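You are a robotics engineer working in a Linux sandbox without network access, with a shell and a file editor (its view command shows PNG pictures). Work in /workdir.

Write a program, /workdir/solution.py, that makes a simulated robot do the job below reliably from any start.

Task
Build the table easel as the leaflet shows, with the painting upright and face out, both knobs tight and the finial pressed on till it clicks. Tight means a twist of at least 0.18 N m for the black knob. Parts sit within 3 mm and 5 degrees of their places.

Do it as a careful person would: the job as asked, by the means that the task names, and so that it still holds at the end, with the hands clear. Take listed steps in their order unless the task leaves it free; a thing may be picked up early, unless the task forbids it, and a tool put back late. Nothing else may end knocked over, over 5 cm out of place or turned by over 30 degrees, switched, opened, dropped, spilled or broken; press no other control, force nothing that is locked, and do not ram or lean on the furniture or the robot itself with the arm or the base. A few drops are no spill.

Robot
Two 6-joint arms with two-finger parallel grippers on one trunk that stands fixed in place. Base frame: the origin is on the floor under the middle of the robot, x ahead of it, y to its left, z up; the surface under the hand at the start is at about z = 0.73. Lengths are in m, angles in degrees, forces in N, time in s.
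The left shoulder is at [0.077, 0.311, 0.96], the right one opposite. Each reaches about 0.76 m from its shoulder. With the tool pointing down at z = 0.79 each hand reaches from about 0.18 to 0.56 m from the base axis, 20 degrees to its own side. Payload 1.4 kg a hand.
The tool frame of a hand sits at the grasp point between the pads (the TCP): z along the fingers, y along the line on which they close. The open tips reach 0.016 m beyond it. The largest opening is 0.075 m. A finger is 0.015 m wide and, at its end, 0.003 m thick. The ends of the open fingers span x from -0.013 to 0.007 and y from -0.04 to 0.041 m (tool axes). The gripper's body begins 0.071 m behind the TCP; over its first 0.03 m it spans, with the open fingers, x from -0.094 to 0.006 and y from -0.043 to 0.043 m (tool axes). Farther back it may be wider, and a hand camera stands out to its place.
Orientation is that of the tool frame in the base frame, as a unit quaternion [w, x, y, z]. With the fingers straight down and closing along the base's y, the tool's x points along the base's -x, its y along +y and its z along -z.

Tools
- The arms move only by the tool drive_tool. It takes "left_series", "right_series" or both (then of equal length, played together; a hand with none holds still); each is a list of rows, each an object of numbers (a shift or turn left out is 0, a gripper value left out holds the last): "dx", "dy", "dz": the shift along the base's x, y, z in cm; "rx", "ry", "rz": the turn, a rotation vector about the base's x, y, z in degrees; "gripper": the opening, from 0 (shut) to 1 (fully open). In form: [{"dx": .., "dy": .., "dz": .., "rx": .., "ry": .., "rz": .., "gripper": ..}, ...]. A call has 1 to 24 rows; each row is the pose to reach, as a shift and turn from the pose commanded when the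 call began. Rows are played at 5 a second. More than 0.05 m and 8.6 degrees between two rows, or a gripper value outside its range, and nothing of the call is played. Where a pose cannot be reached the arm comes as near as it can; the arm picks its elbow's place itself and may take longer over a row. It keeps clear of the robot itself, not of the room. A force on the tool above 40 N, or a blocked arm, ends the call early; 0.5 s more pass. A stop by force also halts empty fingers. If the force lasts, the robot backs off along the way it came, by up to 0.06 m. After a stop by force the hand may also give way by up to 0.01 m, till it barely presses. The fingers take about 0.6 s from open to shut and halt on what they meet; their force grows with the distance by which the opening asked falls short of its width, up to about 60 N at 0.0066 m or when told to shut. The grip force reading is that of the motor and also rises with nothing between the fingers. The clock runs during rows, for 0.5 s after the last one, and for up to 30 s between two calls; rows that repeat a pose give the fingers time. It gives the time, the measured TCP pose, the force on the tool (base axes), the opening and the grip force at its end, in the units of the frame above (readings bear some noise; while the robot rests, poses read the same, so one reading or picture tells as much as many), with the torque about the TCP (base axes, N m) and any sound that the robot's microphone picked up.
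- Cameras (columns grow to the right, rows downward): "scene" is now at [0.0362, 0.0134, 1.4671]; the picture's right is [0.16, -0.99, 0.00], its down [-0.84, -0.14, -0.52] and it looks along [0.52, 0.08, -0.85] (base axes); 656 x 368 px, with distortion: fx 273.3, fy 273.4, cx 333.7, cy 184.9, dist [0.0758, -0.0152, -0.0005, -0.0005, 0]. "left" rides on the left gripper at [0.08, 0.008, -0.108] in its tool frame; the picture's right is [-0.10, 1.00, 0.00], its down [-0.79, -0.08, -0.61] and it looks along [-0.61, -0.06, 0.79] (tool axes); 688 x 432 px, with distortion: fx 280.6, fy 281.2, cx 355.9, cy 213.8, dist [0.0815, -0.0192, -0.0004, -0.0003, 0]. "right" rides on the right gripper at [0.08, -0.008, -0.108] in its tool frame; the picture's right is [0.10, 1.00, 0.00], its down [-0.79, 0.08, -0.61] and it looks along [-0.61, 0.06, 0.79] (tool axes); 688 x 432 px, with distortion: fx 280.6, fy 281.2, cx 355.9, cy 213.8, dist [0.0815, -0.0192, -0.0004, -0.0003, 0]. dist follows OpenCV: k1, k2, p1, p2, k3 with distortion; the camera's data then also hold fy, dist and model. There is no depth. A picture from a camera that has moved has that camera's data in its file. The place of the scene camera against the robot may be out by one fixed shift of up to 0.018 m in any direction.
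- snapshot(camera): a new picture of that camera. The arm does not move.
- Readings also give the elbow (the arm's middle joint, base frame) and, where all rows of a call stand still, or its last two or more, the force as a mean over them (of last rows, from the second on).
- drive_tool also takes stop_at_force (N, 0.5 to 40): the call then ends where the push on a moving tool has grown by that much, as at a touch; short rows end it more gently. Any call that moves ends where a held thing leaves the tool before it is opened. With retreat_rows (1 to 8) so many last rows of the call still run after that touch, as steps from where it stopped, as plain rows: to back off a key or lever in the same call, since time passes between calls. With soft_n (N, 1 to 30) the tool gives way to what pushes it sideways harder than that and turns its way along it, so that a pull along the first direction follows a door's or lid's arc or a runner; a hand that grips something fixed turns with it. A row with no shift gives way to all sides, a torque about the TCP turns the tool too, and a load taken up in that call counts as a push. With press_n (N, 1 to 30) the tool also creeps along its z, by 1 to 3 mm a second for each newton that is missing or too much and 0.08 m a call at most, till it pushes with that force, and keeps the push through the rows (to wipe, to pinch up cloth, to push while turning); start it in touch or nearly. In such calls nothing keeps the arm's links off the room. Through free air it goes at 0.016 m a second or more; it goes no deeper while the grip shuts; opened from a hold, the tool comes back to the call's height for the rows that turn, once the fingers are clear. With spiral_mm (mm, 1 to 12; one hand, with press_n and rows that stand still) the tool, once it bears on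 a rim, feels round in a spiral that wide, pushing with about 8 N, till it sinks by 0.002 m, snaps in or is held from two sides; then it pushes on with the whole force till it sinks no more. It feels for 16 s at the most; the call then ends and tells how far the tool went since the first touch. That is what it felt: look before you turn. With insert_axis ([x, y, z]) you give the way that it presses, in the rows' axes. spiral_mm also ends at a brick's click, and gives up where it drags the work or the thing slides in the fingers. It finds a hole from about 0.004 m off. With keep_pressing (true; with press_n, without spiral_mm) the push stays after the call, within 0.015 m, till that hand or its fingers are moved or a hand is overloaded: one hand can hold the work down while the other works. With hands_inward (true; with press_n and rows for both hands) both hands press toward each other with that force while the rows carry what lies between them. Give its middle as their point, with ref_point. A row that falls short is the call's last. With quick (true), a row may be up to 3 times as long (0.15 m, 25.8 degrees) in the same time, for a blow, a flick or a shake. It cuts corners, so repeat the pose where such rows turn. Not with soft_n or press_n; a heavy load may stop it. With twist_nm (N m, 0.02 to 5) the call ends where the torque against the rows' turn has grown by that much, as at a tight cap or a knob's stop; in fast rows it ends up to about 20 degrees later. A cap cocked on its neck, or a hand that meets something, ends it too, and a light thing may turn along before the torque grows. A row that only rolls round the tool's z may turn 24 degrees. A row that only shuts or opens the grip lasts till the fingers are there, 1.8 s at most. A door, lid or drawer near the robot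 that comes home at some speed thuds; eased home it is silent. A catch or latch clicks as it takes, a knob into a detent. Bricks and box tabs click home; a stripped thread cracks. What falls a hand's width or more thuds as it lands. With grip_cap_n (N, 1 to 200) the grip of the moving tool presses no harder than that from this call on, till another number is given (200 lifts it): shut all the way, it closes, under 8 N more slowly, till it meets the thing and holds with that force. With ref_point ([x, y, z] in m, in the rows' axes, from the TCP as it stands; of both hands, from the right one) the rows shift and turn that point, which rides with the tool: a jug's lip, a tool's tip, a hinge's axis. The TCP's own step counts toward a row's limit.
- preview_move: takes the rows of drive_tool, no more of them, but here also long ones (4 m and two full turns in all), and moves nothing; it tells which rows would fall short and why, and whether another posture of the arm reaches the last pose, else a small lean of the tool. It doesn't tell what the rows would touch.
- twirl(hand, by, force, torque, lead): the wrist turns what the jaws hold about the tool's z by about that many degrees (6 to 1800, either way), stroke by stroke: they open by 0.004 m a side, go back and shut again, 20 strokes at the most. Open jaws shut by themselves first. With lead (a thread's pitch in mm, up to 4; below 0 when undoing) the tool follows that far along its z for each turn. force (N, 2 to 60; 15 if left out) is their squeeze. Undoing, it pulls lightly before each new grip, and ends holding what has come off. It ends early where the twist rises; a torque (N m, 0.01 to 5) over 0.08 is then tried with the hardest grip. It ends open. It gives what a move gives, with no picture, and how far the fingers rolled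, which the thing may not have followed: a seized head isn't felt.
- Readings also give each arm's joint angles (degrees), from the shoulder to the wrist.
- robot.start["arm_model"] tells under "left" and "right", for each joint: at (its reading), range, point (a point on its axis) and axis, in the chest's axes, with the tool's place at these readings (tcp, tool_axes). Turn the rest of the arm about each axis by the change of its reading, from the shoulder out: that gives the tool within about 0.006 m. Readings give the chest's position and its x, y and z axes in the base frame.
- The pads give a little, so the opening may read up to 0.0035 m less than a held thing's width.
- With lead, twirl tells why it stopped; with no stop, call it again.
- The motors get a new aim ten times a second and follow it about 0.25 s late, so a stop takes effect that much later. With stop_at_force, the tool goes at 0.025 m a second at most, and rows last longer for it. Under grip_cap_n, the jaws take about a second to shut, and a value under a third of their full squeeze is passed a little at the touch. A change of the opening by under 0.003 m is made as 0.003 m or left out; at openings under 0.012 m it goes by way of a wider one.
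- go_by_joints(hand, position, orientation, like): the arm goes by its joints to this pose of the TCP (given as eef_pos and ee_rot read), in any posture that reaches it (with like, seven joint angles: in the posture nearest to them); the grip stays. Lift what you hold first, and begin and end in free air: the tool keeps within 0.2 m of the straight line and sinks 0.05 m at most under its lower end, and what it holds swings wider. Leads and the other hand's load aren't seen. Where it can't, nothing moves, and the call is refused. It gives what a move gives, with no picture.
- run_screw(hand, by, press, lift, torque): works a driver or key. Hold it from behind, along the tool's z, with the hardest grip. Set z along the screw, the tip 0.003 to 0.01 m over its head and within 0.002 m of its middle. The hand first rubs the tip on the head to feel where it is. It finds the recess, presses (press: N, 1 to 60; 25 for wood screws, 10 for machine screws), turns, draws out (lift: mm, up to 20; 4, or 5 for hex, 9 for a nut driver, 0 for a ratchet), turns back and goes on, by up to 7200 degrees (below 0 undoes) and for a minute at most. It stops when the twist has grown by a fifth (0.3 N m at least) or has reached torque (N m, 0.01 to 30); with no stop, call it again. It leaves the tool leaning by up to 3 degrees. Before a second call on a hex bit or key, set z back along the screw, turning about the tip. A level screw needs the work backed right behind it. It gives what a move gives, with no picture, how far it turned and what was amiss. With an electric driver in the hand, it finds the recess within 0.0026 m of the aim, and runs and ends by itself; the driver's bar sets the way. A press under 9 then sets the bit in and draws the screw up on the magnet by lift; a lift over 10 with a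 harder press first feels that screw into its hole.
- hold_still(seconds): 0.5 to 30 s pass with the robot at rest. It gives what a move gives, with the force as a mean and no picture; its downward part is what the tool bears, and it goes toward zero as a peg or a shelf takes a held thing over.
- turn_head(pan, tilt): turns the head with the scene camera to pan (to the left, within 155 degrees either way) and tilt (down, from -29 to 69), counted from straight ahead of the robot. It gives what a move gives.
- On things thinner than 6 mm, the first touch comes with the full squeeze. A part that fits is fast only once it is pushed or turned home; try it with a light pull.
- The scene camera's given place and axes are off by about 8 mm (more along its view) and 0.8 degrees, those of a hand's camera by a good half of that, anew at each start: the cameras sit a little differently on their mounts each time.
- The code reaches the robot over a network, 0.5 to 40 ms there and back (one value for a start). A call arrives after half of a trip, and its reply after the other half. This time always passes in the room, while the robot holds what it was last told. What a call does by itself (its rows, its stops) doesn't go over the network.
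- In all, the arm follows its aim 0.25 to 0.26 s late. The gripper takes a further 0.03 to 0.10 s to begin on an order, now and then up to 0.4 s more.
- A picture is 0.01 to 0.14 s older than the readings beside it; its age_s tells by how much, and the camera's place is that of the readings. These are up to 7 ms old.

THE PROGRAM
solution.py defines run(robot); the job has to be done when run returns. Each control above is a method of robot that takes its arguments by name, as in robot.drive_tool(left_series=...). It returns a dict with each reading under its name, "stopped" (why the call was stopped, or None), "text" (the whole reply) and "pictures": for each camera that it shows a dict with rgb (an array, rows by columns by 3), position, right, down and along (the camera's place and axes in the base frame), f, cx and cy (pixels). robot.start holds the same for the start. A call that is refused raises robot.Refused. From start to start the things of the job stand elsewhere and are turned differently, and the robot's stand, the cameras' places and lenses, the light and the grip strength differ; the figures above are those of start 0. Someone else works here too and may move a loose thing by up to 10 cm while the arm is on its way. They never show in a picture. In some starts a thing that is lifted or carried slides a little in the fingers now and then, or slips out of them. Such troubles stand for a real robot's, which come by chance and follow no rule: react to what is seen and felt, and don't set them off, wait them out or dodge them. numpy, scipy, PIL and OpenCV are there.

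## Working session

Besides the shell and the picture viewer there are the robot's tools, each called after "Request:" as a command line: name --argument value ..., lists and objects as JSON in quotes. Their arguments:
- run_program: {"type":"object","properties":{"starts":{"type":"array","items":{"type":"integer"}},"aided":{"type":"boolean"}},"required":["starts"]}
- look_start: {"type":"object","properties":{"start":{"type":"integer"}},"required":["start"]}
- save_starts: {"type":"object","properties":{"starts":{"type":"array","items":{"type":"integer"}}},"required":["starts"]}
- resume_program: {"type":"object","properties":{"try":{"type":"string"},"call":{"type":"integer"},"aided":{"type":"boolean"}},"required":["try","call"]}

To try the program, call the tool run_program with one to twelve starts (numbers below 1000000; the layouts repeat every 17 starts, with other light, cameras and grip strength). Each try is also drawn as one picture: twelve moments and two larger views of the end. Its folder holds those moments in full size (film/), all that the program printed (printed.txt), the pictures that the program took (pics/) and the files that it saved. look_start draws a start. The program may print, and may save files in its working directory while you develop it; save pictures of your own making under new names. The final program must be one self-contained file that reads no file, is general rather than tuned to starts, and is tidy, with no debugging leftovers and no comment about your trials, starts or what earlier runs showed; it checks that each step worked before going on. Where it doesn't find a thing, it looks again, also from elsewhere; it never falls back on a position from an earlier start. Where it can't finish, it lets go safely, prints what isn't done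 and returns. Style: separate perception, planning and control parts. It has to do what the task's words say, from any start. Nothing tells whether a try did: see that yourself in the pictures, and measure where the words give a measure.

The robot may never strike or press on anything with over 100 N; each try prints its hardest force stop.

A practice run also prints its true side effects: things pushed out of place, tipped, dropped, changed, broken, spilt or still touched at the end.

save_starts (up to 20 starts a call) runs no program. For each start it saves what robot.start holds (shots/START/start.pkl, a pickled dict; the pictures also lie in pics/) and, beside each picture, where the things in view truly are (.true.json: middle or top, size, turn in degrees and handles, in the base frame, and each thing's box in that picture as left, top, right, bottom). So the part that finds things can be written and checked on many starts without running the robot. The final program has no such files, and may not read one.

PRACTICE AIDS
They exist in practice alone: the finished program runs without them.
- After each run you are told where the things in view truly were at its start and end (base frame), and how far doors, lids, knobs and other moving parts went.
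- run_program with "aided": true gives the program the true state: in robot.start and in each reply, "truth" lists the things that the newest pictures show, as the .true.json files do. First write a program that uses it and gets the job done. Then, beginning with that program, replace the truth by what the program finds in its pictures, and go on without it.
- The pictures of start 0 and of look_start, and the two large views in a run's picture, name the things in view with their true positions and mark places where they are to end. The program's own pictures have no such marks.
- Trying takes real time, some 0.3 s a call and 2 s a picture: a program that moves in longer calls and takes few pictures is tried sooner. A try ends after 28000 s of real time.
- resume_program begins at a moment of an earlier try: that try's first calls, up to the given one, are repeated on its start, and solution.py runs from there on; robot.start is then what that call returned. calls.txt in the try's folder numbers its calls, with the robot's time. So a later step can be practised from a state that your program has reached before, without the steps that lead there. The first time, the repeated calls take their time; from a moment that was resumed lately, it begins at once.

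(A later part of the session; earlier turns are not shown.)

```bash
cd /workdir/dev; cat src/f1_world.py src/f2_view.py
```

```text
# ======================================================================
# Perception, part 3: the belief about arms, cameras and things (a Kalman filter)
# ======================================================================

def spread(shifts_mm, turns_deg):
    """A pose's covariance from standard deviations along and about its axes."""
    return np.diag(np.r_[np.broadcast_to(shifts_mm, 3) * MM, np.broadcast_to(turns_deg, 3) * DEG] ** 2)


def spread_at(T, reference, covariance):
    """A covariance that is given in the axes of `reference`, in those of T."""
    A = adjoint(inverse(T) @ reference)
    return A @ covariance @ A.T


def on_a_level(T, shift_mm, turn_deg, height_mm=0.0, tilt_deg=0.0):
    """The covariance of a pose that may be off mainly along the table."""
    return spread_at(T, pose(None, T[:3, 3]), spread((shift_mm, shift_mm, height_mm), (tilt_deg, tilt_deg, turn_deg)))


class Node:
    """Something with an uncertain pose, given in the axes of its parent (None: the room)."""

    surprises = spread(3, 0.3)

    def __init__(self, slot, parent, local):
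        self.slot, self.parent, self.local = slot, parent, local

    @property
    def pose(self):
        return self.local if self.parent is None else self.parent.pose @ self.local

    def slope(self, size):
        """Its step, in its own axes, per change of the filter's state: 6 x size."""
        G = np.zeros((6, size)) if self.parent is None else adjoint(inverse(self.local)) @ self.parent.slope(size)
        G[:, self.slot] += np.eye(6)
        return G

    def correct(self, change):
        self.local = self.local @ nudge(change[self.slot])


class Thing(Node):
    def __init__(self, slot, kind):
        super().__init__(slot, None, None)
        self.kind, self.shape = kind, kind.shape
        self.place, self.width, self.fast, self.way_round_known = None, 0.0, False, False

    @property
    def known(self):
        return self.root.local is not None

    @property
    def holder(self):
        return self.parent if isinstance(self.parent, Hand) else None

    @property
    def root(self):
        return self.parent.root if isinstance(self.parent, Thing) else self

    @property
    def middle(self):
        return apply(self.pose, self.shape.middle)

    def slipping(self, shift_mm, turn_deg):
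        """The covariance of a slip in the fingers; round parts pivot between the pads more easily."""
        pivot = turn_deg * (2.2 if self.kind.is_round else 1)
        return spread_at(self.pose, self.holder.pose, spread(np.multiply((1, 0.2, 1), shift_mm), (turn_deg / 3, pivot, turn_deg / 3)))

    @property
    def surprises(self):
        """The covariance of a slip in the fingers, or of a nudge."""
        if self.holder:
            return self.slipping(4, 7)
        if self.place and self.place.hosts:
            return spread((0.4, 0.4, 3.5), 0.5) if self.kind.name == "peg" else spread(1.5, 0.8)
        if self.kind.lies_flat:
            return on_a_level(self.pose, 4, 1.5)
        return on_a_level(self.pose, 4, min(25, 0.25 / self.shape.radius), 1, 2)


class Hand:
    """Where a hand truly is: its shoulder sits a little askew, and each joint is off its reading by a sum of five terms."""

    # Rows: fixed offset, bend per N m, play on gravity's side, play on the side it came from, the rest.
    USUAL = DEG * np.array([[0, 0, 0, 0, 0, 0], [0, 0.04, 0.04, 0.35, 0.45, 0], [0, 0, 0, 0.13, 0.12, 0.04],
                            [-0.17, -0.09, -0.02, -0.04, -0.05, -0.06], [0, 0, 0, 0, 0, 0]])
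    DOUBT = DEG * np.array([[0.5, 0.6, 0.6, 2.2, 2.0, 2.2], [0, 0.03, 0.05, 0.15, 0.3, 0.2], [0, 0, 0, 0.07, 0.1, 0.07],
                            [0.03, 0.04, 0.04, 0.04, 0.04, 0.04], [0.06, 0.06, 0.07, 0.08, 0.09, 0.09]])

    surprises = np.diag((DOUBT * np.array([[0.3], [0.3], [0.3], [0.0], [3.0]])).ravel() ** 2)

    def __init__(self, slot, name):
        self.slot, self.name = slot, name
        self.local = self.USUAL.copy()
        self.q, self.came_from, self.opening, self.load = None, np.zeros(6), FULL_OPENING, 0.0
        self.shoulder, self.camera, self.lens, self._cache = None, None, None, (None,)

    @property
    def askew(self):
        return self.shoulder.local @ inverse(SHOULDER[self.name])

    def terms(self, q, came_from=0.0):
        torques = gravity_torques(self.name, q, self.load)
        ones = np.ones_like(torques)
        return np.stack([ones, torques, np.tanh(torques / 0.04), came_from * ones, ones], -2)

    def errors(self, q):
        return np.sum(self.terms(q) * self.local, -2)

    def frames_at(self, q):
        """The true poses of the links at these joint readings."""
        return self.askew @ link_frames(self.name, q + self.errors(q))

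    def frames_for(self, T):
        """The poses of the links when the tool is at T."""
        return self.askew @ link_frames(self.name, joints_for(self.name, inverse(self.askew) @ T))

    def rough_joints(self, T):
        return joints_for(self.name, inverse(self.askew) @ T) - self.local[0]

    def joints_to_reach(self, T):
        """The joint readings at which the tool truly is at T."""
        near = self.rough_joints(T)
        return near + self.local[0] - self.errors(near)

    def _now(self):
        key = (self.q.tobytes(), self.came_from.tobytes(), self.local.tobytes(), self.shoulder.local.tobytes(), self.load)
        if key != self._cache[0]:
            terms = self.terms(self.q, self.came_from)
            true = self.q + np.sum(terms * self.local, 0)
            self._cache = key, self.askew @ link_frames(self.name, true), (jacobian(self.name, true)[:, None] * terms).reshape(6, -1)
        return self._cache

    @property
    def frames(self):
        return self._now()[1]

    @property
    def pose(self):
        return self.frames[6]

    def slope(self, size):
        G = np.zeros((6, size))
        G[:, self.slot], G[:, self.shoulder.slot] = self._now()[2], adjoint(inverse(self.pose) @ self.shoulder.local)
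        return G

    def correct(self, change):
        self.local = self.local + change[self.slot].reshape(5, 6)


class World:
    """All nodes, with one covariance over their errors."""

    def __init__(self):
        self.cov, self.nodes = np.zeros((0, 0)), []
        self.room, self.clutter = [(MOUNT, np.eye(4)), (TRUNK, np.eye(4))], None
        self.hands = {name: self._add(Hand, np.diag(Hand.DOUBT.ravel() ** 2), name) for name in HANDS}
        for name, hand in self.hands.items():
            hand.shoulder = self._add(Node, spread((8, 3, 3), (0.3, 0.6, 0.3)), None, SHOULDER[name] @ turn_y(-0.8 * DEG))
            hand.camera = self._add(Node, spread((3, 3, 5.5), 0.35), hand, CAMERA_MOUNT[name])
        self.head, self.lens = (self._add(Node, np.zeros((6, 6)), None, np.eye(4)) for _ in range(2))
        self.things = [self._add(Thing, np.zeros((6, 6)), kind)
                       for name, kind in KINDS.items() for _ in range(HOW_MANY[name])]
        self.origin = self._add(Node, np.zeros((6, 6)), None, np.eye(4))

    def _add(self, node_type, covariance, *arguments):
        size = len(self.cov)
        self.cov = block_diag(self.cov, covariance)
        self.nodes.append(node_type(slice(size, len(self.cov)), *arguments))
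        return self.nodes[-1]

    def all(self, name):
        return [thing for thing in self.things if thing.kind.name == name]

    def one(self, name):
        return self.all(name)[0]

    def other(self, hand):
        return self.hands[OTHER[hand.name]]

    def at(self, step):
        return next((thing for thing in self.things if thing.place is step), None)

    def misplacement(self, step):
        """The shift of a step's part, in its own axes, from where it belongs on its hosts."""
        thing, places = self.at(step), [self.at(host).pose @ inverse(host.place) @ step.place for host in step.hosts]
        return (thing.middle - np.mean([apply(T, thing.shape.middle) for T in places], 0)) @ thing.pose[:3, :3]

    def held_by(self, hand):
        return next((thing for thing in self.things if thing.parent is hand), None)

    def values(self):
        return [node.local for node in self.nodes]

    def restore(self, values):
        for node, local in zip(self.nodes, values):
            node.local = local

    def correct(self, change):
        for node in self.nodes:
            if node.local is not None:
                node.correct(change)

    def put(self, node, T, covariance, parent=None, tied_to=None):
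        """Sets a node's pose anew. With `tied_to`, it also shares that node's present error."""
        node.parent, node.local = parent, T if parent is None else inverse(parent.pose) @ T
        G = np.zeros((6, len(self.cov)))
        if tied_to is not None:
            G = self.slope(tied_to, None, T) - (0 if parent is None else self.slope(parent, None, T))
        shared = G @ self.cov
        self.cov[node.slot, :], self.cov[:, node.slot] = shared, shared.T
        self.cov[node.slot, node.slot] = shared @ G.T + covariance

    def relabel(self, thing, motion):
        """Describes a thing by one of its look-alike poses."""
        thing.local, A = thing.local @ motion, adjoint(inverse(motion))
        self.cov[thing.slot, :] = A @ self.cov[thing.slot, :]
        self.cov[:, thing.slot] = self.cov[:, thing.slot] @ A.T

    def forget(self, thing):
        self.put(thing, None, np.zeros((6, 6)))
        thing.way_round_known = False

    def loosen(self, node, covariance):
        self.cov[node.slot, node.slot] += covariance

    def slope(self, node, seen_from, T=None):
        """The step of a node against another (or the room), in the axes of T, per change of the state."""
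        back = inverse(node.pose if T is None else T)
        G = adjoint(back @ node.pose) @ node.slope(len(self.cov))
        return G if seen_from is None else G - adjoint(back @ seen_from.pose) @ seen_from.slope(len(self.cov))

    def doubt(self, node, seen_from, T=None):
        G = self.slope(node, seen_from, T)
        return G @ self.cov @ G.T

    def assume(self, node, T, covariance, axes):
        """Takes in that a node is at T along and about some of T's axes."""
        G, miss = self.slope(node, None, T)[axes], -step_between(T, node.pose)[axes]
        gain = self.cov @ G.T @ np.linalg.inv(G @ self.cov @ G.T + covariance[np.ix_(axes, axes)])
        self.correct(gain @ miss)
        self.cov = self.cov - gain @ G @ self.cov

    def arm_moved(self, hand, q, came_from):
        """Takes in new joint readings; what was known of the last term fades with the way gone."""
        if hand.q is not None:
            way = np.abs(q - hand.q)
            kept = np.exp(-0.15 * np.minimum(way / DEG, 1) - np.linalg.norm(way) / (40 * DEG))
            rest = np.arange(hand.slot.stop - 6, hand.slot.stop)
            hand.local = np.r_[hand.local[:4], hand.local[4:] * kept]
            self.cov[rest, :] *= kept[:, None]
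            self.cov[:, rest] *= kept
            self.cov[rest, rest] += (1 - kept ** 2) * Hand.DOUBT[4] ** 2
        hand.q, hand.came_from = q, came_from


# ======================================================================
# Perception, part 4: matching the belief to a picture
# ======================================================================

@dataclass(eq=False)
class Fit:
    """A match of some nodes to a picture, not yet taken into the covariance."""
    values: list
    change: np.ndarray
    slope: np.ndarray
    information: np.ndarray
    surprise: float
    edge_share: dict
    colour_share: dict
    amount: dict
    edges: Samples

    def holds(self, node, strict=False):
        """Whether the picture shows the node there. Clear edges make up for colours lost in glare."""
        amount, merit = (9, 0.6) if strict else (5, 0.52)
        glares = self.amount[node] > 12 and self.edge_share[node] > 0.78
        return self.amount[node] >= amount and self.merit(node) > merit and (glares or self.colour_share[node] > 0.35)

    def merit(self, node):
        return 0.65 * self.edge_share[node] + 0.35 * self.colour_share[node]

    @property
    def worth(self):
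        return sum(math.sqrt(amount) * (self.merit(node) - 0.3) for node, amount in self.amount.items()) - 0.02 * self.surprise

    def lead_over(self, rival):
        """How strongly the picture speaks for this fit against another, by the edges that they do not share."""
        return self.edges.support[unshared(self.edges, rival.edges)].sum() - rival.edges.support[unshared(rival.edges, self.edges)].sum()


def unshared(edges, others):
    """Which samples of some edges have no like among those of others."""
    mine, theirs = (np.c_[each.pixel, 8 * each.normal * each.normal[:, :1]] for each in (edges, others))
    return cKDTree(theirs).query(mine)[0] > 3


class View:
    """A picture together with the camera that took it."""

    def __init__(self, world, picture, camera):
        self.world, self.picture, self.camera = world, picture, camera
        self.random = np.random.default_rng(0)
        self.aim()

    def aim(self, shake=spread(0.1, 0.02)):
        self.world.put(self.world.lens, self.camera.pose, shake, self.camera)

    @property
    def pose(self):
        return self.world.lens.pose

    def scene(self):
        """The nodes, and their (shape, pose in the camera's axes) pairs."""
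        back = inverse(self.pose)
        items = [(thing, thing.shape, thing.pose) for thing in self.world.things if thing.known]
        for hand in self.world.hands.values():
            items += [(hand, shape, T) for shape, T in arm_shapes(hand.frames, hand.opening)
                      if shape is not CAMERA_SHAPE or hand.camera is not self.camera]
        return [node for node, _, _ in items], [(shape, back @ T) for _, shape, T in items]

    def render(self, nodes, spacing=4.0):
        """The visible edge and skin samples of the nodes, with `owner` counting in `nodes`."""
        owners, placed = self.scene()
        wanted = [i for i, node in enumerate(owners) if node in nodes and placed[i][0].trust.any()]
        wanted = [i for i in wanted if isinstance(owners[i], Thing) or placed[i][0] in FINGER_SHAPES.values()]
        edges = visible_edges(self.picture, placed, wanted, self.pose[2, :3], spacing)
        skin = visible_skin(self.picture, placed, wanted, edges)
        to_node = np.array([inverse(node.pose) @ self.pose for node in nodes])
        for samples in (edges, skin):
            samples.owner = np.array([nodes.index(owners[i]) for i in samples.owner], int)
            samples.local = transform_each(to_node[samples.owner], samples.point)
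        return edges, skin

    def follow(self, samples, nodes):
        """Moves the samples' pixels to the present belief; gives their change per step of their node (n x 2 x 6)."""
        back = inverse(self.pose)
        T = np.array([back @ node.pose for node in nodes])[samples.owner]
        samples.point = transform_each(T, samples.local)
        samples.pixel = self.picture.project(samples.point)
        by_shift = self.picture.pixel_slopes(samples.point) @ T[:, :3, :3]
        return np.concatenate([by_shift, np.cross(samples.local[:, None], by_shift)], 2)

    def slopes(self, nodes):
        return np.array([self.world.slope(node, self.world.lens) for node in nodes])

    @staticmethod
    def edge_weights(edges):
        """Many samples on one edge tell little more than a few."""
        _, which, count = np.unique(edges.line, return_inverse=True, return_counts=True)
        return edges.trust / np.sqrt(1 + count[which] / 5)

    def edge_noise(self, edges):
        """The variance of a found edge, in pixels, from the picture and from the model."""
        return 0.3 ** 2 + (0.3 * MM * self.picture.focal[0] / edges.point[:, 2]) ** 2

    def promise(self, nodes):
        """The covariance that a good match of the nodes would leave."""
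        edges, _ = self.render(nodes)
        if len(edges) < 5:
            return self.world.cov
        rows = np.einsum("ni,nij->nj", edges.normal, self.follow(edges, nodes))
        weight = (edges.owner == np.arange(len(nodes))[:, None]) * self.edge_weights(edges)
        weight = 0.6 * weight ** 2 / self.edge_noise(edges) * (weight.sum(1, keepdims=True) > 6.5)
        information = block_diag(*((rows.T * weight[:, None]) @ rows))
        return self.narrowed(self.slopes(nodes).reshape(len(information), -1), information)

    def narrowed(self, slope, information):
        shared = self.world.cov @ slope.T
        gain = np.linalg.solve(np.eye(len(slope)) + information @ slope @ shared, information)
        covariance = self.world.cov - shared @ gain @ shared.T
        return (covariance + covariance.T) / 2

    def guesses(self, nodes, edges, skin, count=3):
        """Changes of the state, within its doubt, that bring the nodes onto their likeness in the picture."""
        weight = np.r_[self.edge_weights(edges), np.zeros(len(skin))]
        for k in range(len(nodes)):
            mine = np.flatnonzero(skin.owner == k)
            weight[len(edges) + mine] = 0.6 * weight[:len(edges)][edges.owner == k].sum() / max(len(mine), 8)
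        layer = np.r_[direction_of(edges.normal), DIRECTIONS + skin.colour]
        samples = Samples(**{key: np.concatenate([getattr(edges, key), getattr(skin, key)]) for key in ("local", "owner")})
        use = self.random.permutation(len(samples))[:320]
        samples, layer, weight = samples.pick(use), layer[use], (weight[use] / weight[use].sum()).astype(np.float32)
        variances, axes = np.linalg.eigh(self.world.cov)
        root = axes * np.sqrt(np.maximum(variances, 0))
        moves = self.follow(samples, nodes) @ (self.slopes(nodes) @ root)[samples.owner]
        _, sizes, modes = np.linalg.svd((moves * np.sqrt(weight)[:, None, None]).reshape(-1, len(root)), full_matrices=False)
        sizes = sizes[:max(1, min(7, np.sum(sizes > 0.6)))]
        if sizes[0] < 0.8:
            return [np.zeros(len(root))]
        modes = modes[:len(sizes)].T
        moves = (moves @ modes).reshape(-1, len(sizes)).T.astype(np.float32)
        slacks = [s for s in (8, 4, 2, 1) if s == 1 or np.prod(np.maximum(2.5 * sizes / s, 1)) > 25]
        best, width = np.zeros((1, len(sizes))), np.full(len(sizes), 1.3)
        for slack in [slacks[0]] + slacks + [1, 0]:
            tries = np.r_[best, best[self.random.integers(len(best), size=1500)] + width * self.random.normal(size=(1500, len(sizes)))]
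            pixels = samples.pixel.astype(np.float32) + (tries.astype(np.float32) @ moves).reshape(len(tries), -1, 2)
            score = self.picture.evidence_at(self.picture.index_of(pixels), layer, slack) @ weight - 0.003 * np.sum(tries ** 2, 1)
            best = tries[distinct(tries * sizes, score, max(slack, 1) * 0.8, 14 if slack > 1 else 6)]
            width = np.minimum(max(slack, 1) * 0.6 / sizes, 0.8)
        apart = distinct(best * sizes, -np.arange(len(best)), 2.5, count)
        return list(best[apart] @ (root @ modes).T)

    def settle(self, nodes, change, scales):
        """Starts from a change of the state and draws the nodes' edges onto those of the picture."""
        world, before = self.world, self.world.values()
        world.correct(change)
        edges, skin = self.render(nodes)
        weight = self.edge_weights(edges) ** 2
        member = (edges.owner == np.arange(len(nodes))[:, None]).astype(float)
        for scale in scales:
            rows = np.einsum("ni,nij->nj", edges.normal, self.follow(edges, nodes))
            miss, quality = nearest_edges(self.picture, edges, scale)
            w = member * weight * quality / self.edge_noise(edges) / (1 + (miss / (0.7 * scale)) ** 2) ** 2 / max(1, scale / 1.5) ** 2
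            information = block_diag(*((rows.T * w[:, None]) @ rows))
            slope = self.slopes(nodes).reshape(6 * len(nodes), -1)
            shared = world.cov @ slope.T
            pull = np.linalg.solve(np.eye(len(slope)) + information @ slope @ shared,
                                   ((w * miss) @ rows).ravel() + information @ slope @ change)
            world.correct(shared @ pull - change)
            change = shared @ pull
        self.follow(edges, nodes)
        self.follow(skin, nodes)
        miss, quality = nearest_edges(self.picture, edges, 1.0)
        weight = member * self.edge_weights(edges)
        close = quality * np.exp(-0.5 * miss ** 2 / (0.8 ** 2 + (0.4 * MM * self.picture.focal[0] / edges.point[:, 2]) ** 2))
        edges.support, coloured = self.edge_weights(edges) * (close - 0.45), self.picture.colour_agreement(skin)
        fit = Fit(world.values(), change, slope, information, float(pull @ slope @ change),
                  dict(zip(nodes, weight @ close / (weight.sum(1) + 1e-9))),
                  {node: (coloured[skin.owner == k].sum() + 0.6) / (np.sum(skin.owner == k) + 1) for k, node in enumerate(nodes)},
                  dict(zip(nodes, weight.sum(1))), edges)
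        world.restore(before)
        return fit

    def best_fit(self, nodes):
        edges, skin = self.render(nodes)
        if len(edges) < 5:
            return None
        scales = (3, 2, 1.5, 1) if len(nodes) > 1 else (2, 1.5, 1, 1)
        return max((self.settle(nodes, guess, scales) for guess in self.guesses(nodes, edges, skin)), key=lambda fit: fit.worth)

    def accept(self, fit):
        self.world.restore(fit.values)
        self.world.cov = self.narrowed(fit.slope, fit.information)

    def own_blur(self, thing):
        """By how many pixels the thing's own doubt, apart from the camera's, may move it."""
        own = np.sqrt(np.diag(self.world.cov[thing.slot, thing.slot]))
        distance = np.linalg.norm(thing.middle - self.pose[:3, 3])
        return (own[:3].max() + own[3:].max() * thing.shape.radius / 2) * self.picture.focal[0] / distance

    def block_own_hand(self):
        """Keeps the camera's own fingers from passing for anything else."""
        owners, placed = self.scene()
        own = [pair for node, pair in zip(owners, placed) if node is self.camera.parent]
        self.picture.block(own[:3])

    def match_fingers(self):
        fit = self.best_fit([self.camera.parent])
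        if fit and fit.edge_share[self.camera.parent] > 0.5:
            self.accept(fit)

    def amounts(self, things):
        """How much of each thing is in view."""
        edges = self.render(things)[0] if things else None
        return dict(zip(things, np.bincount(edges.owner, self.edge_weights(edges), len(things)))) if things else {}

    def match(self, things, strict=False):
        """Updates the belief from these things. Gives the merit of each one in view: 0 if it is not as believed."""
        amount = self.amounts(things)
        things = sorted((thing for thing in things if amount[thing] >= 5), key=amount.get, reverse=True)
        found = dict.fromkeys(things, 0.0)
        fit = self.best_fit(things) if len(things) > 1 else None
        sure = [thing for thing in things if fit and fit.holds(thing, strict)]
        sure = [thing for thing in sure if self.own_blur(thing) < 2.5] or sure[:1]
        if sure:
            self.accept(fit if sure == things else self.settle(sure, fit.change, (1.5, 1)))
            found.update({thing: fit.merit(thing) for thing in sure})
        for thing in things:
            if not found[thing]:
                fit = self.best_fit([thing])
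                if fit and fit.holds(thing, strict):
                    found[thing] = fit.merit(thing)
                    self.accept(fit)
                elif not fit or fit.amount[thing] < 5:
                    del found[thing]
        return found

    def match_loosely(self, things, loose, to_beat=0.0):
        """Matches things once more, with more doubt about some nodes. That doubt only stays if it helps."""
        values, covariance = self.world.values(), self.world.cov.copy()
        for node in loose:
            self.world.loosen(node, node.surprises)
        found = {thing: merit for thing, merit in self.match(things, strict=True).items() if merit > to_beat}
        if not found:
            self.world.restore(values)
            self.world.cov = covariance
        return found

    def fits_at(self, thing, motions, covariance):
        """The best fit of a thing after each of some motions in its own axes, give or take a covariance; None if little is in view."""
        world, fits = self.world, []
        values, before = world.values(), world.cov
        for motion in motions:
            world.cov = before.copy()
            world.relabel(thing, motion)
            world.loosen(thing, covariance)
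            fit = self.best_fit([thing])
            fits.append(fit if fit and fit.amount[thing] >= 9 else None)
            world.restore(values)
        world.cov = before
        return fits

    def merits_at(self, thing, motions, covariance):
        return np.array([fit.merit(thing) if fit else 0.0 for fit in self.fits_at(thing, motions, covariance)])

    def landscape_merits(self, painting, motions):
        """How well the painting's visible face fits each of some motions: the field is far less blue than the sky, the back is plain."""
        skin = self.render([painting])[1]
        skin = skin.pick(np.abs(skin.local[:, 1]) > 7.5 * MM)
        _, green, blue = np.log(self.picture.rgb.reshape(-1, 3)[self.picture.index_of(skin.pixel)] + 8.0).T
        low, high = ((green - blue)[side * (skin.local[:, 2] - 55 * MM) > 20 * MM] for side in (-1, 1))
        if min(len(low), len(high)) < 5:
            return np.zeros(len(motions))
        shown = np.clip((np.median(low) - np.median(high)) / 0.6, -1, 1)
        expected = (motions[:, 1, 1] * skin.local[0, 1] < 0) * motions[:, 2, 2]
        return 1 - np.abs(shown - expected) + 0.01 * motions[:, 2, 2]

    def turn_right_way_round(self, thing):
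        """Tells whether the picture shows a thing another way round than believed, and if so mends the belief."""
        ways, size = thing.kind.ways_round, np.ptp(thing.shape.skin, axis=0)
        turns = np.minimum(7 * MM / np.maximum(np.roll(size, 1), np.roll(size, 2)) / DEG, 8)
        doubt = spread_at(np.eye(4), shift(*thing.shape.heart), spread(1.5, 1) if thing.holder else spread(2, turns))
        merits = self.landscape_merits(thing, ways) if thing.kind.name == "painting" else self.merits_at(thing, ways, doubt)
        note("  ways", thing.kind.name, merits.round(2)) if len(ways) > 1 and merits.any() else None  # DEV
        thing.way_round_known = merits[0] > max(0.7, merits[1:].max(initial=0) + 0.06)
        if merits.max() < max(0.75, merits[0] + 0.06):
            return False
        self.world.relabel(thing, ways[merits.argmax()])
        self.world.loosen(thing, doubt)
        self.match([thing])
        return True

    def check(self, things):
        """Like match, but allows for a thing that was nudged and for a camera that is not quite where it is believed."""
        self.block_own_hand()
        found = self.match([thing for thing in things if thing.known])
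        amount = self.amounts([thing for thing in found if thing.holder is not self.camera.parent])
        missed = sorted((thing for thing in amount if not found[thing]), key=amount.get, reverse=True)
        if 2 * sum(amount[thing] for thing in missed) > sum(amount.values()):
            found.update(self.match_loosely(missed, [self.camera.parent or self.camera, missed[0].root]))
        for thing in sorted(found, key=lambda thing: -thing.shape.radius):
            if not found[thing]:
                found.update(self.match([thing]))
            if found[thing] < (0.8 if thing.holder else 0.6):
                found.update(self.match_loosely([thing], [thing], found[thing] + 0.05))
        return found


def distinct(points, score, gap, count, among=None):
    """The indices of the best points that lie at least `gap` apart."""
    order, chosen = np.argsort(-score)[:among or 60 * count], []
    while len(order) and len(chosen) < count:
        chosen.append(order[0])
        order = order[np.linalg.norm(points[order] - points[order[0]], axis=1) > gap]
    return chosen
```

```bash
cd /workdir/dev; cat src/k_rig.py src/l1_skills.py
```

```text
# ======================================================================
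# Control, part 1: moving the soft arms, and keeping the belief up to date
# ======================================================================

STIFFNESS = np.array([80, 80, 80, 10, 10, 10.0])
FRICTION = np.array([0.3, 0.3, 0.45, 0.75, 0.75, 0.78]) * DEG
FRICTION_PER_NM = np.array([0, 0.125, 0.11, 0.3, 0.8, 0]) * DEG
DROOP = np.array([-0.05, 0.2, -0.3, 0.1, 0, -0.1]) * DEG
ROWS_PER_CALL = 24
ROW_SHIFT, ROW_TURN = 0.047, 8.2 * DEG


def eased(rows):
    """Fractions of a way that takes that many rows at full speed, with a soft start and stop."""
    k = np.arange(max(2, math.ceil(rows + 2.1)))
    speed = np.minimum(np.minimum(k + 0.6, k[::-1] + 0.4), 2.5)
    return np.cumsum(speed) / speed.sum()


def rows_between(tools, shift_per_row, turn_per_row):
    """How many rows each step along a series of poses takes."""
    steps = inverse(tools[:-1]) @ tools[1:]
    return np.maximum(np.linalg.norm(steps[:, :3, 3], axis=1) / shift_per_row,
                      Rotation.from_matrix(steps[:, :3, :3]).magnitude() / turn_per_row)


def directions(start, postures):
    """For each posture of a series, which way (-1 to 1) each joint is going."""
    way, ways = np.zeros(6), []
    for step in np.diff(np.r_[[start], postures], axis=0):
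        way = np.clip(way + step / (0.15 * DEG), -1, 1)
        ways.append(way)
    return np.array(ways)


class Rig:
    """Sends the robot's calls. Each command leads its joint by the friction, which is learnt on the way."""

    def __init__(self, robot, world):
        self.robot, self.world = robot, world
        self.trim = {hand: np.zeros((2, 6)) for hand in world.hands.values()}
        self.clicks = 0
        self.take_in(robot.start)
        for name, hand in world.hands.items():
            hand.lens = Lens(robot.start["pictures"][name])
        self.aim = {hand: hand.q for hand in world.hands.values()}
        self.adrift = set()

    def take_in(self, reply):
        for name, hand in self.world.hands.items():
            q = joints_for(name, from_quaternion(reply[f"{name}_ee_rot"], reply[f"{name}_eef_pos"]))
            moved = np.zeros(6) if hand.q is None else q - hand.q
            self.world.arm_moved(hand, q, np.clip(hand.came_from + moved / (0.12 * DEG), -1, 1))
            hand.opening = reply[f"{name}_grip_width"]
        self.reply = reply
        self.clicks += bool(re.search("heard.*(snap|click)", reply["text"]))

    def lead(self, hand, postures, ways):
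        torques = gravity_torques(hand.name, postures, hand.load)
        sag = (torques - gravity_torques(hand.name, postures)) / STIFFNESS
        up, down = self.trim[hand]
        return ways * (FRICTION + FRICTION_PER_NM * np.abs(torques) + (up - down) / 2) + DROOP + (up + down) / 2 - sag

    def send(self, hand, aims, opening=None, **options):
        """Plays a series of joint commands, in as many rows and calls as it takes."""
        aims = np.r_[[self.aim[hand]], aims]
        counts = rows_between(tool_at(hand.name, aims), ROW_SHIFT, ROW_TURN).astype(int) + 1
        aims = np.concatenate([np.linspace(a, b, n + 1)[1:] for a, b, n in zip(aims, aims[1:], counts)])
        for part in np.array_split(aims, math.ceil(len(aims) / ROWS_PER_CALL)):
            start, tools = tool_at(hand.name, self.aim[hand]), tool_at(hand.name, part)
            turns = Rotation.from_matrix(tools[:, :3, :3] @ start[:3, :3].T).as_rotvec(degrees=True)
            rows = [dict(zip(("dx", "dy", "dz", "rx", "ry", "rz"), row))
                    for row in np.c_[(tools[:, :3, 3] - start[:3, 3]) * 100, turns].tolist()]
            if opening is not None:
                rows[0]["gripper"] = float(np.clip(opening / FULL_OPENING, 0, 1))
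            self.aim[hand] = part[-1]
            self.play(hand, rows, **options)

    def play(self, hand, rows, **options):
        try:
            self.take_in(self.robot.drive_tool(**{f"{hand.name}_series": rows}, **options))
            stop, short = self.reply["stopped"], re.search("out of reach.*", self.reply["text"])
        except self.robot.Refused as refusal:
            stop, short = str(refusal), None
        if stop or short:
            note("  STOP", hand.name, stop, short and short[0][40:], hand.q / DEG, self.aim[hand] / DEG)  # DEV
        for arm in self.aim:
            if stop or (short and arm is hand):
                self.resync(arm)
        held = self.world.held_by(hand)
        if held and "left the tool" in (stop or ""):
            raise Slipped(held)
        if stop or (short and len(rows) > 1):
            raise Stopped(f"the {hand.name} arm was stopped: {stop or short[0]}")

    def follow(self, hand, postures, push=None, free=True, **options):
        """Goes through the postures; `push` is a force and a torque (tool axes) to bear on something meanwhile."""
        if not np.all(np.isfinite(postures)):
            raise Setback(f"the {hand.name} arm cannot reach that far")
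        if hand in self.adrift:
            self.resync(hand)
        play, start = hand.local[3], hand.q
        ways = directions(start + hand.came_from * play, postures)
        came_from = np.where(np.abs(ways) > 0.9, ways, hand.came_from)
        postures = postures - came_from * play
        postures, ways = np.r_[[start], postures, postures[-1:]], np.r_[0.7 * ways[1:2], ways, ways[-1:]]
        aims = postures + self.lead(hand, postures, ways)
        if push is not None:
            aims += np.outer(np.minimum(np.arange(len(aims)) / 3, 1), jacobian(hand.name, postures[-1]).T @ push / STIFFNESS)
        self.send(hand, aims, **options)
        moved = (np.abs(hand.q - start) > 0.25 * DEG) & (np.abs(ways[-1]) > 0.9)
        hand.came_from = np.where(moved, ways[-1], hand.came_from)
        miss = postures[-1] - hand.q
        TRACE.append(("move", hand.name, start, postures, aims, hand.q, free, self.reply))  # DEV
        if free and rows_between(tool_at(hand.name, np.array([postures[-1], hand.q])), 14 * MM, 3.5 * DEG)[0] > 1:
            self.resync(hand)
            passed = np.linalg.norm((postures - hand.q) * JOINT_REACH, axis=1).argmin()
            self.follow(hand, postures[passed::-1][:5], free=False)
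            raise Stopped(f"the {hand.name} arm did not get where it was sent")
        if free:
            lesson = 0.35 * np.clip(miss, -0.7 * DEG, 0.7 * DEG) * np.array([ways[-1] > 0.9, ways[-1] < -0.9])
            self.trim[hand] = np.clip(self.trim[hand] + lesson, -0.8 * DEG, 0.8 * DEG)

    def travel(self, hand, path, opening=None):
        """Goes straight from posture to posture."""
        postures = []
        for a, b in zip(np.r_[[hand.q], path], path):
            fine = np.linspace(a, b, 21)
            rows = np.r_[0, np.cumsum(np.maximum(rows_between(tool_at(hand.name, fine), 0.04, 7 * DEG), np.abs(b - a).max() / (180 * DEG)))]
            postures += [a + t * (b - a) for t in np.interp(eased(rows[-1]) * rows[-1], rows, np.linspace(0, 1, 21))]
        self.follow(hand, np.array(postures), opening=opening)

    def line(self, hand, goal, speed=0.05, via=(), **options):
        """Takes the tool straight to a pose, maybe by way of others."""
        corners, tools = [hand.pose, *via, goal], []
        for a, b, rows in zip(corners, corners[1:], rows_between(np.array(corners), speed / 5, 4 * DEG)):
            tools += [blend(a, b, t) for t in eased(rows)]
        self.follow(hand, hand.joints_to_reach(np.array(tools)), **options)

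    def resync(self, hand):
        """Makes the present pose the commanded one, which is not known after a call that ended early."""
        T = tool_at(hand.name, hand.q)
        x, y, z, w = Rotation.from_matrix(T[:3, :3]).as_quat()
        self.aim[hand] = hand.q
        try:
            self.take_in(self.robot.go_by_joints(hand=hand.name, position=T[:3, 3].tolist(), orientation=[w, x, y, z],
                                                 like=list(self.reply[f"{hand.name}_joint angles"])))
            self.adrift.discard(hand)
        except self.robot.Refused as refusal:
            note("  NO RESYNC", refusal)  # DEV
            self.adrift.add(hand)

    def grip(self, hand, opening):
        self.send(hand, [self.aim[hand]], opening)

    def picture(self, name):
        return Picture(self.robot.snapshot(camera=name)["pictures"][name])

    def turn_head(self, pan, tilt):
        self.take_in(self.robot.turn_head(pan=pan, tilt=tilt))
# ======================================================================
# Control, part 2: looking, taking, passing and putting down
# ======================================================================

class Handling:
    def __init__(self, world, rig, planner):
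        self.world, self.rig, self.planner = world, rig, planner
        self.attempt = None

    def make_room(self, hand, tools):
        """Takes the other arm away if it is too near to some poses of this one's tool."""
        other = self.world.other(hand)
        if not self.world.held_by(other) and self.planner.in_the_way(hand, tools):
            self.park(other)

    def go(self, hand, posture, opening=None):
        """Takes a hand to a posture; the other arm makes room if it has to."""
        other = self.world.other(hand)
        self.make_room(hand, hand.frames_at(posture)[6:])
        path = self.planner.path(hand, posture)
        if path is None and not self.world.held_by(other):
            self.park(other)
            path = self.planner.path(hand, posture)
        if path is None:
            raise Setback(f"the {hand.name} arm has no free way")
        self.rig.travel(hand, path, opening)
        self.shake(hand)

    def park(self, hand):
        """Takes a hand out of the way, after the other one if that blocks it."""
        for mover in (hand, self.world.other(hand), hand):
            if np.abs(hand.q - PARKED).max() < 5 * DEG:
                return
            path = self.planner.path(mover, PARKED)
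            if path is not None:
                self.rig.travel(mover, path)
                self.shake(mover)

    def shake(self, hand, shift_mm=0.3, turn_deg=0.5):
        """What a hand holds may have shifted a little in its fingers."""
        thing = self.world.held_by(hand)
        if thing:
            self.world.loosen(thing, thing.slipping(shift_mm, turn_deg))

    def close_on(self, hand, thing, tool, width):
        """Grips a part that lies between the fingers, which centre it and square it up."""
        off = step_between(hand.pose, thing.pose @ tool) * (1, 0, 1, 0, 1, 0)
        self.rig.grip(hand, max(0.0, width - thing.kind.squeeze))
        note("  grip", hand.opening, width, self.rig.reply[hand.name + "_finger_force"])  # DEV
        if not -4.5 * MM < hand.opening - width < 2.5 * MM:
            self.open_and_withdraw(hand, width + 5 * MM)
            raise Missing(thing)
        self.world.put(thing, hand.pose @ nudge(off) @ inverse(tool), np.zeros((6, 6)), hand, hand)
        self.shake(hand, 0.9, 1.6)
        thing.place, thing.width, thing.fast, hand.load = None, width, False, thing.kind.mass

    def stir(self, thing):
        """Whatever lies near a part that is taken or put down may shift a little."""
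        for other in self.world.things:
            if other.known and other.parent is None and np.linalg.norm(other.middle - thing.middle) < other.shape.radius + thing.shape.radius:
                self.world.loosen(other, 0.3 ** 2 * other.surprises)

    def observe(self, hand, wanted=()):
        """Updates the belief from a new picture of a hand's camera; gives the view and the merit of each thing in it."""
        view = View(self.world, self.rig.picture(hand.name), hand.camera)
        TRACE.append(("look", hand.name, dump(self.world), [self.world.things.index(t) for t in wanted], self.rig.robot.count))  # DEV
        before = [inverse(view.pose) @ t.pose for t in wanted]  # DEV
        if self.world.doubt(hand.camera, hand)[1, 1] > (0.4 * MM) ** 2:
            view.match_fingers()
        found = view.check([thing for thing in self.world.things if thing in wanted
                            or thing.known and np.linalg.norm(thing.middle - view.pose[:3, 3]) < 0.4 + thing.shape.radius])
        note("  look", hand.name, "#%d" % self.rig.robot.count, len(found), "bad:", [t.kind.name for t in found if not found[t]], [(t.kind.name, found.get(t) and round(float(found[t]), 2), six(step_between(b, inverse(view.pose) @ t.pose))) for t, b in zip(wanted, before)])  # DEV
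        return view, found

    def look(self, hand, wanted=()):
        """Gives those of the wanted things that a new picture shows where they are believed to be."""
        view, found = self.observe(hand, wanted)
        for thing in found:
            is_due = found[thing] if thing.kind.name == "painting" else thing in wanted and not thing.place
            if is_due and not thing.way_round_known and view.turn_right_way_round(thing) and thing in wanted:
                self.attempt = None
                raise Setback(f"the {thing.kind.name} is another way round than it seemed")
        return {thing for thing in wanted if found.get(thing)}

    def reach(self, hand, goal):
        """Takes the tool along its own axis to a pose; backs off and comes again if it lands too far off."""
        aim = goal
        for tolerance in (1.5 * MM, 2 * MM, 2.5 * MM, math.inf):
            self.rig.line(hand, aim, 0.04)
            miss = step_between(goal, hand.pose)[:3]
            note("  reach", six(step_between(goal, hand.pose)))  # DEV
            if np.linalg.norm(miss * (1, 0.6, 1)) < tolerance:
                break
            aim = aim @ shift(*np.clip(-0.4 * miss, -MM, MM))
            self.rig.line(hand, goal @ shift(z=-16 * MM))

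    def seize(self, hand, thing, tool, width):
        """Brings the fingers round a part, looking twice on the way, and shuts them."""
        self.attempt = hand, thing.pose @ tool
        self.go(hand, hand.joints_to_reach(thing.pose @ tool @ shift(z=-BACK_OFF)), self.planner.opening_round(hand, thing, tool, width))
        for back in (BACK_OFF, 0.6 * BACK_OFF):
            if not thing.parent:
                self.world.loosen(thing, on_a_level(thing.pose, 0.7, 0.5, 0.3, 0.5))
            if not self.look(hand, [thing]) and not thing.place:
                raise Missing(thing)
            self.rig.line(hand, thing.pose @ tool @ shift(z=0.4 * BACK_OFF - back))
        self.reach(hand, thing.pose @ tool)
        self.close_on(hand, thing, tool, width)

    def take(self, hand, thing, grasp):
        """Takes a part from where it rests, or from the other hand."""
        giver, held_before = thing.holder, thing.width
        self.seize(hand, thing, grasp.tool[0], grasp.width[0])
        if giver:
            self.open_and_withdraw(giver, held_before)
        else:
            self.stir(thing)
            self.rig.line(hand, shift(*resting(thing.pose, thing.kind).clear) @ hand.pose)
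        self.look(hand, [thing])

    def open_and_withdraw(self, hand, width):
        self.rig.grip(hand, width + LEAVING_SLACK)
        hand.load = 0.0
        self.rig.line(hand, self.planner.way_out(hand, BACK_OFF))

    def pass_over(self, thing, route):
        giver = thing.holder
        self.go(giver, giver.joints_to_reach(route.pose @ inverse(thing.local)))
        self.look(giver, [thing])
        self.take(self.world.other(giver), thing, route.next_grasp)

    def put_down(self, thing, spot):
        hand = thing.holder
        self.attempt = hand, spot @ inverse(thing.local)
        self.make_room(hand, [spot @ inverse(thing.local)])
        self.go(hand, hand.joints_to_reach(shift(z=0.03) @ spot @ inverse(thing.local)))
        self.look(hand, [thing])
        self.rig.line(hand, shift(z=8 * MM) @ spot @ inverse(thing.local))
        self.rig.line(hand, shift(z=-2.5 * MM) @ spot @ inverse(thing.local), 0.02, free=False)
        off = step_between(pose(None, thing.middle), pose(None, thing.middle) @ pose(thing.pose[:3, :3] @ spot[:3, :3].T))
        x, y, _ = thing.middle - apply(spot, thing.shape.middle)
        T = shift(x, y) @ spot @ turn(spot[2, :3] * off[5])
        note("  put down", six(step_between(T, thing.pose)))  # DEV
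        self.stir(thing)
        self.world.put(thing, T, on_a_level(T, 2, 2, 0.5, 0.3))
        self.open_and_withdraw(hand, thing.width)
        if not self.look(hand, [thing]):
            raise Missing(thing)

    def shove(self, hand, thing, start, end):
        """Pushes or drags a part with the shut fingertips; afterward it has to be found anew."""
        self.attempt, tip = (hand, start), (start @ FINGERTIP)[:3, 3]
        spot = apply(inverse(thing.pose), tip)
        self.park(self.world.other(hand))
        self.go(hand, hand.joints_to_reach(shift(z=0.03) @ start), FULL_OPENING)
        self.world.loosen(thing, on_a_level(thing.pose, 0.7, 0.5, 0.3, 0.5))
        if not self.look(hand, [thing]):
            raise Missing(thing)
        start, end = shift(*apply(thing.pose, spot) - tip) @ np.array([start, end])
        self.rig.line(hand, shift(z=0.018) @ start, opening=0.0)
        self.rig.line(hand, start, 0.03, free=False)
        self.rig.line(hand, end, 0.03, free=False)
        self.rig.line(hand, shift(z=0.03) @ blend(start, end, 0.85), via=[blend(start, end, 0.85)], free=False)
        self.rig.grip(hand, FULL_OPENING / 2)
        self.stir(thing)
        self.attempt = None
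        raise Missing(thing, "had to be pushed within reach")

    def bring(self, thing, goal):
        """Gets the part into a hand that can put it at the goal; gives the look-alike pose that it will have there."""
        for _ in range(7):
            _, route = self.planner.easiest([thing], goal)
            note(" route", thing.kind.name, "%.1f" % route.cost, route.hand.name, route.then, *([(route.grasp.tool[0, :3, 3] * 1e3).round(), route.grasp.tool[0, :3, 2].round(2), route.grasp.tool[0, :3, 1].round(2)] if route.grasp else []), route.pose[..., :3, 3].round(3).tolist())  # DEV
            if route.then == "shove":
                self.shove(route.hand, thing, *route.pose)
            elif not thing.holder:
                self.park(self.world.other(route.hand))
                self.take(route.hand, thing, route.grasp)
            elif route.then == "other hand":
                self.pass_over(thing, route)
            elif route.then == "table":
                self.put_down(thing, route.pose)
            else:
                return route.pose
        raise Setback(f"no way was found to hold the {thing.kind.name} right")
```

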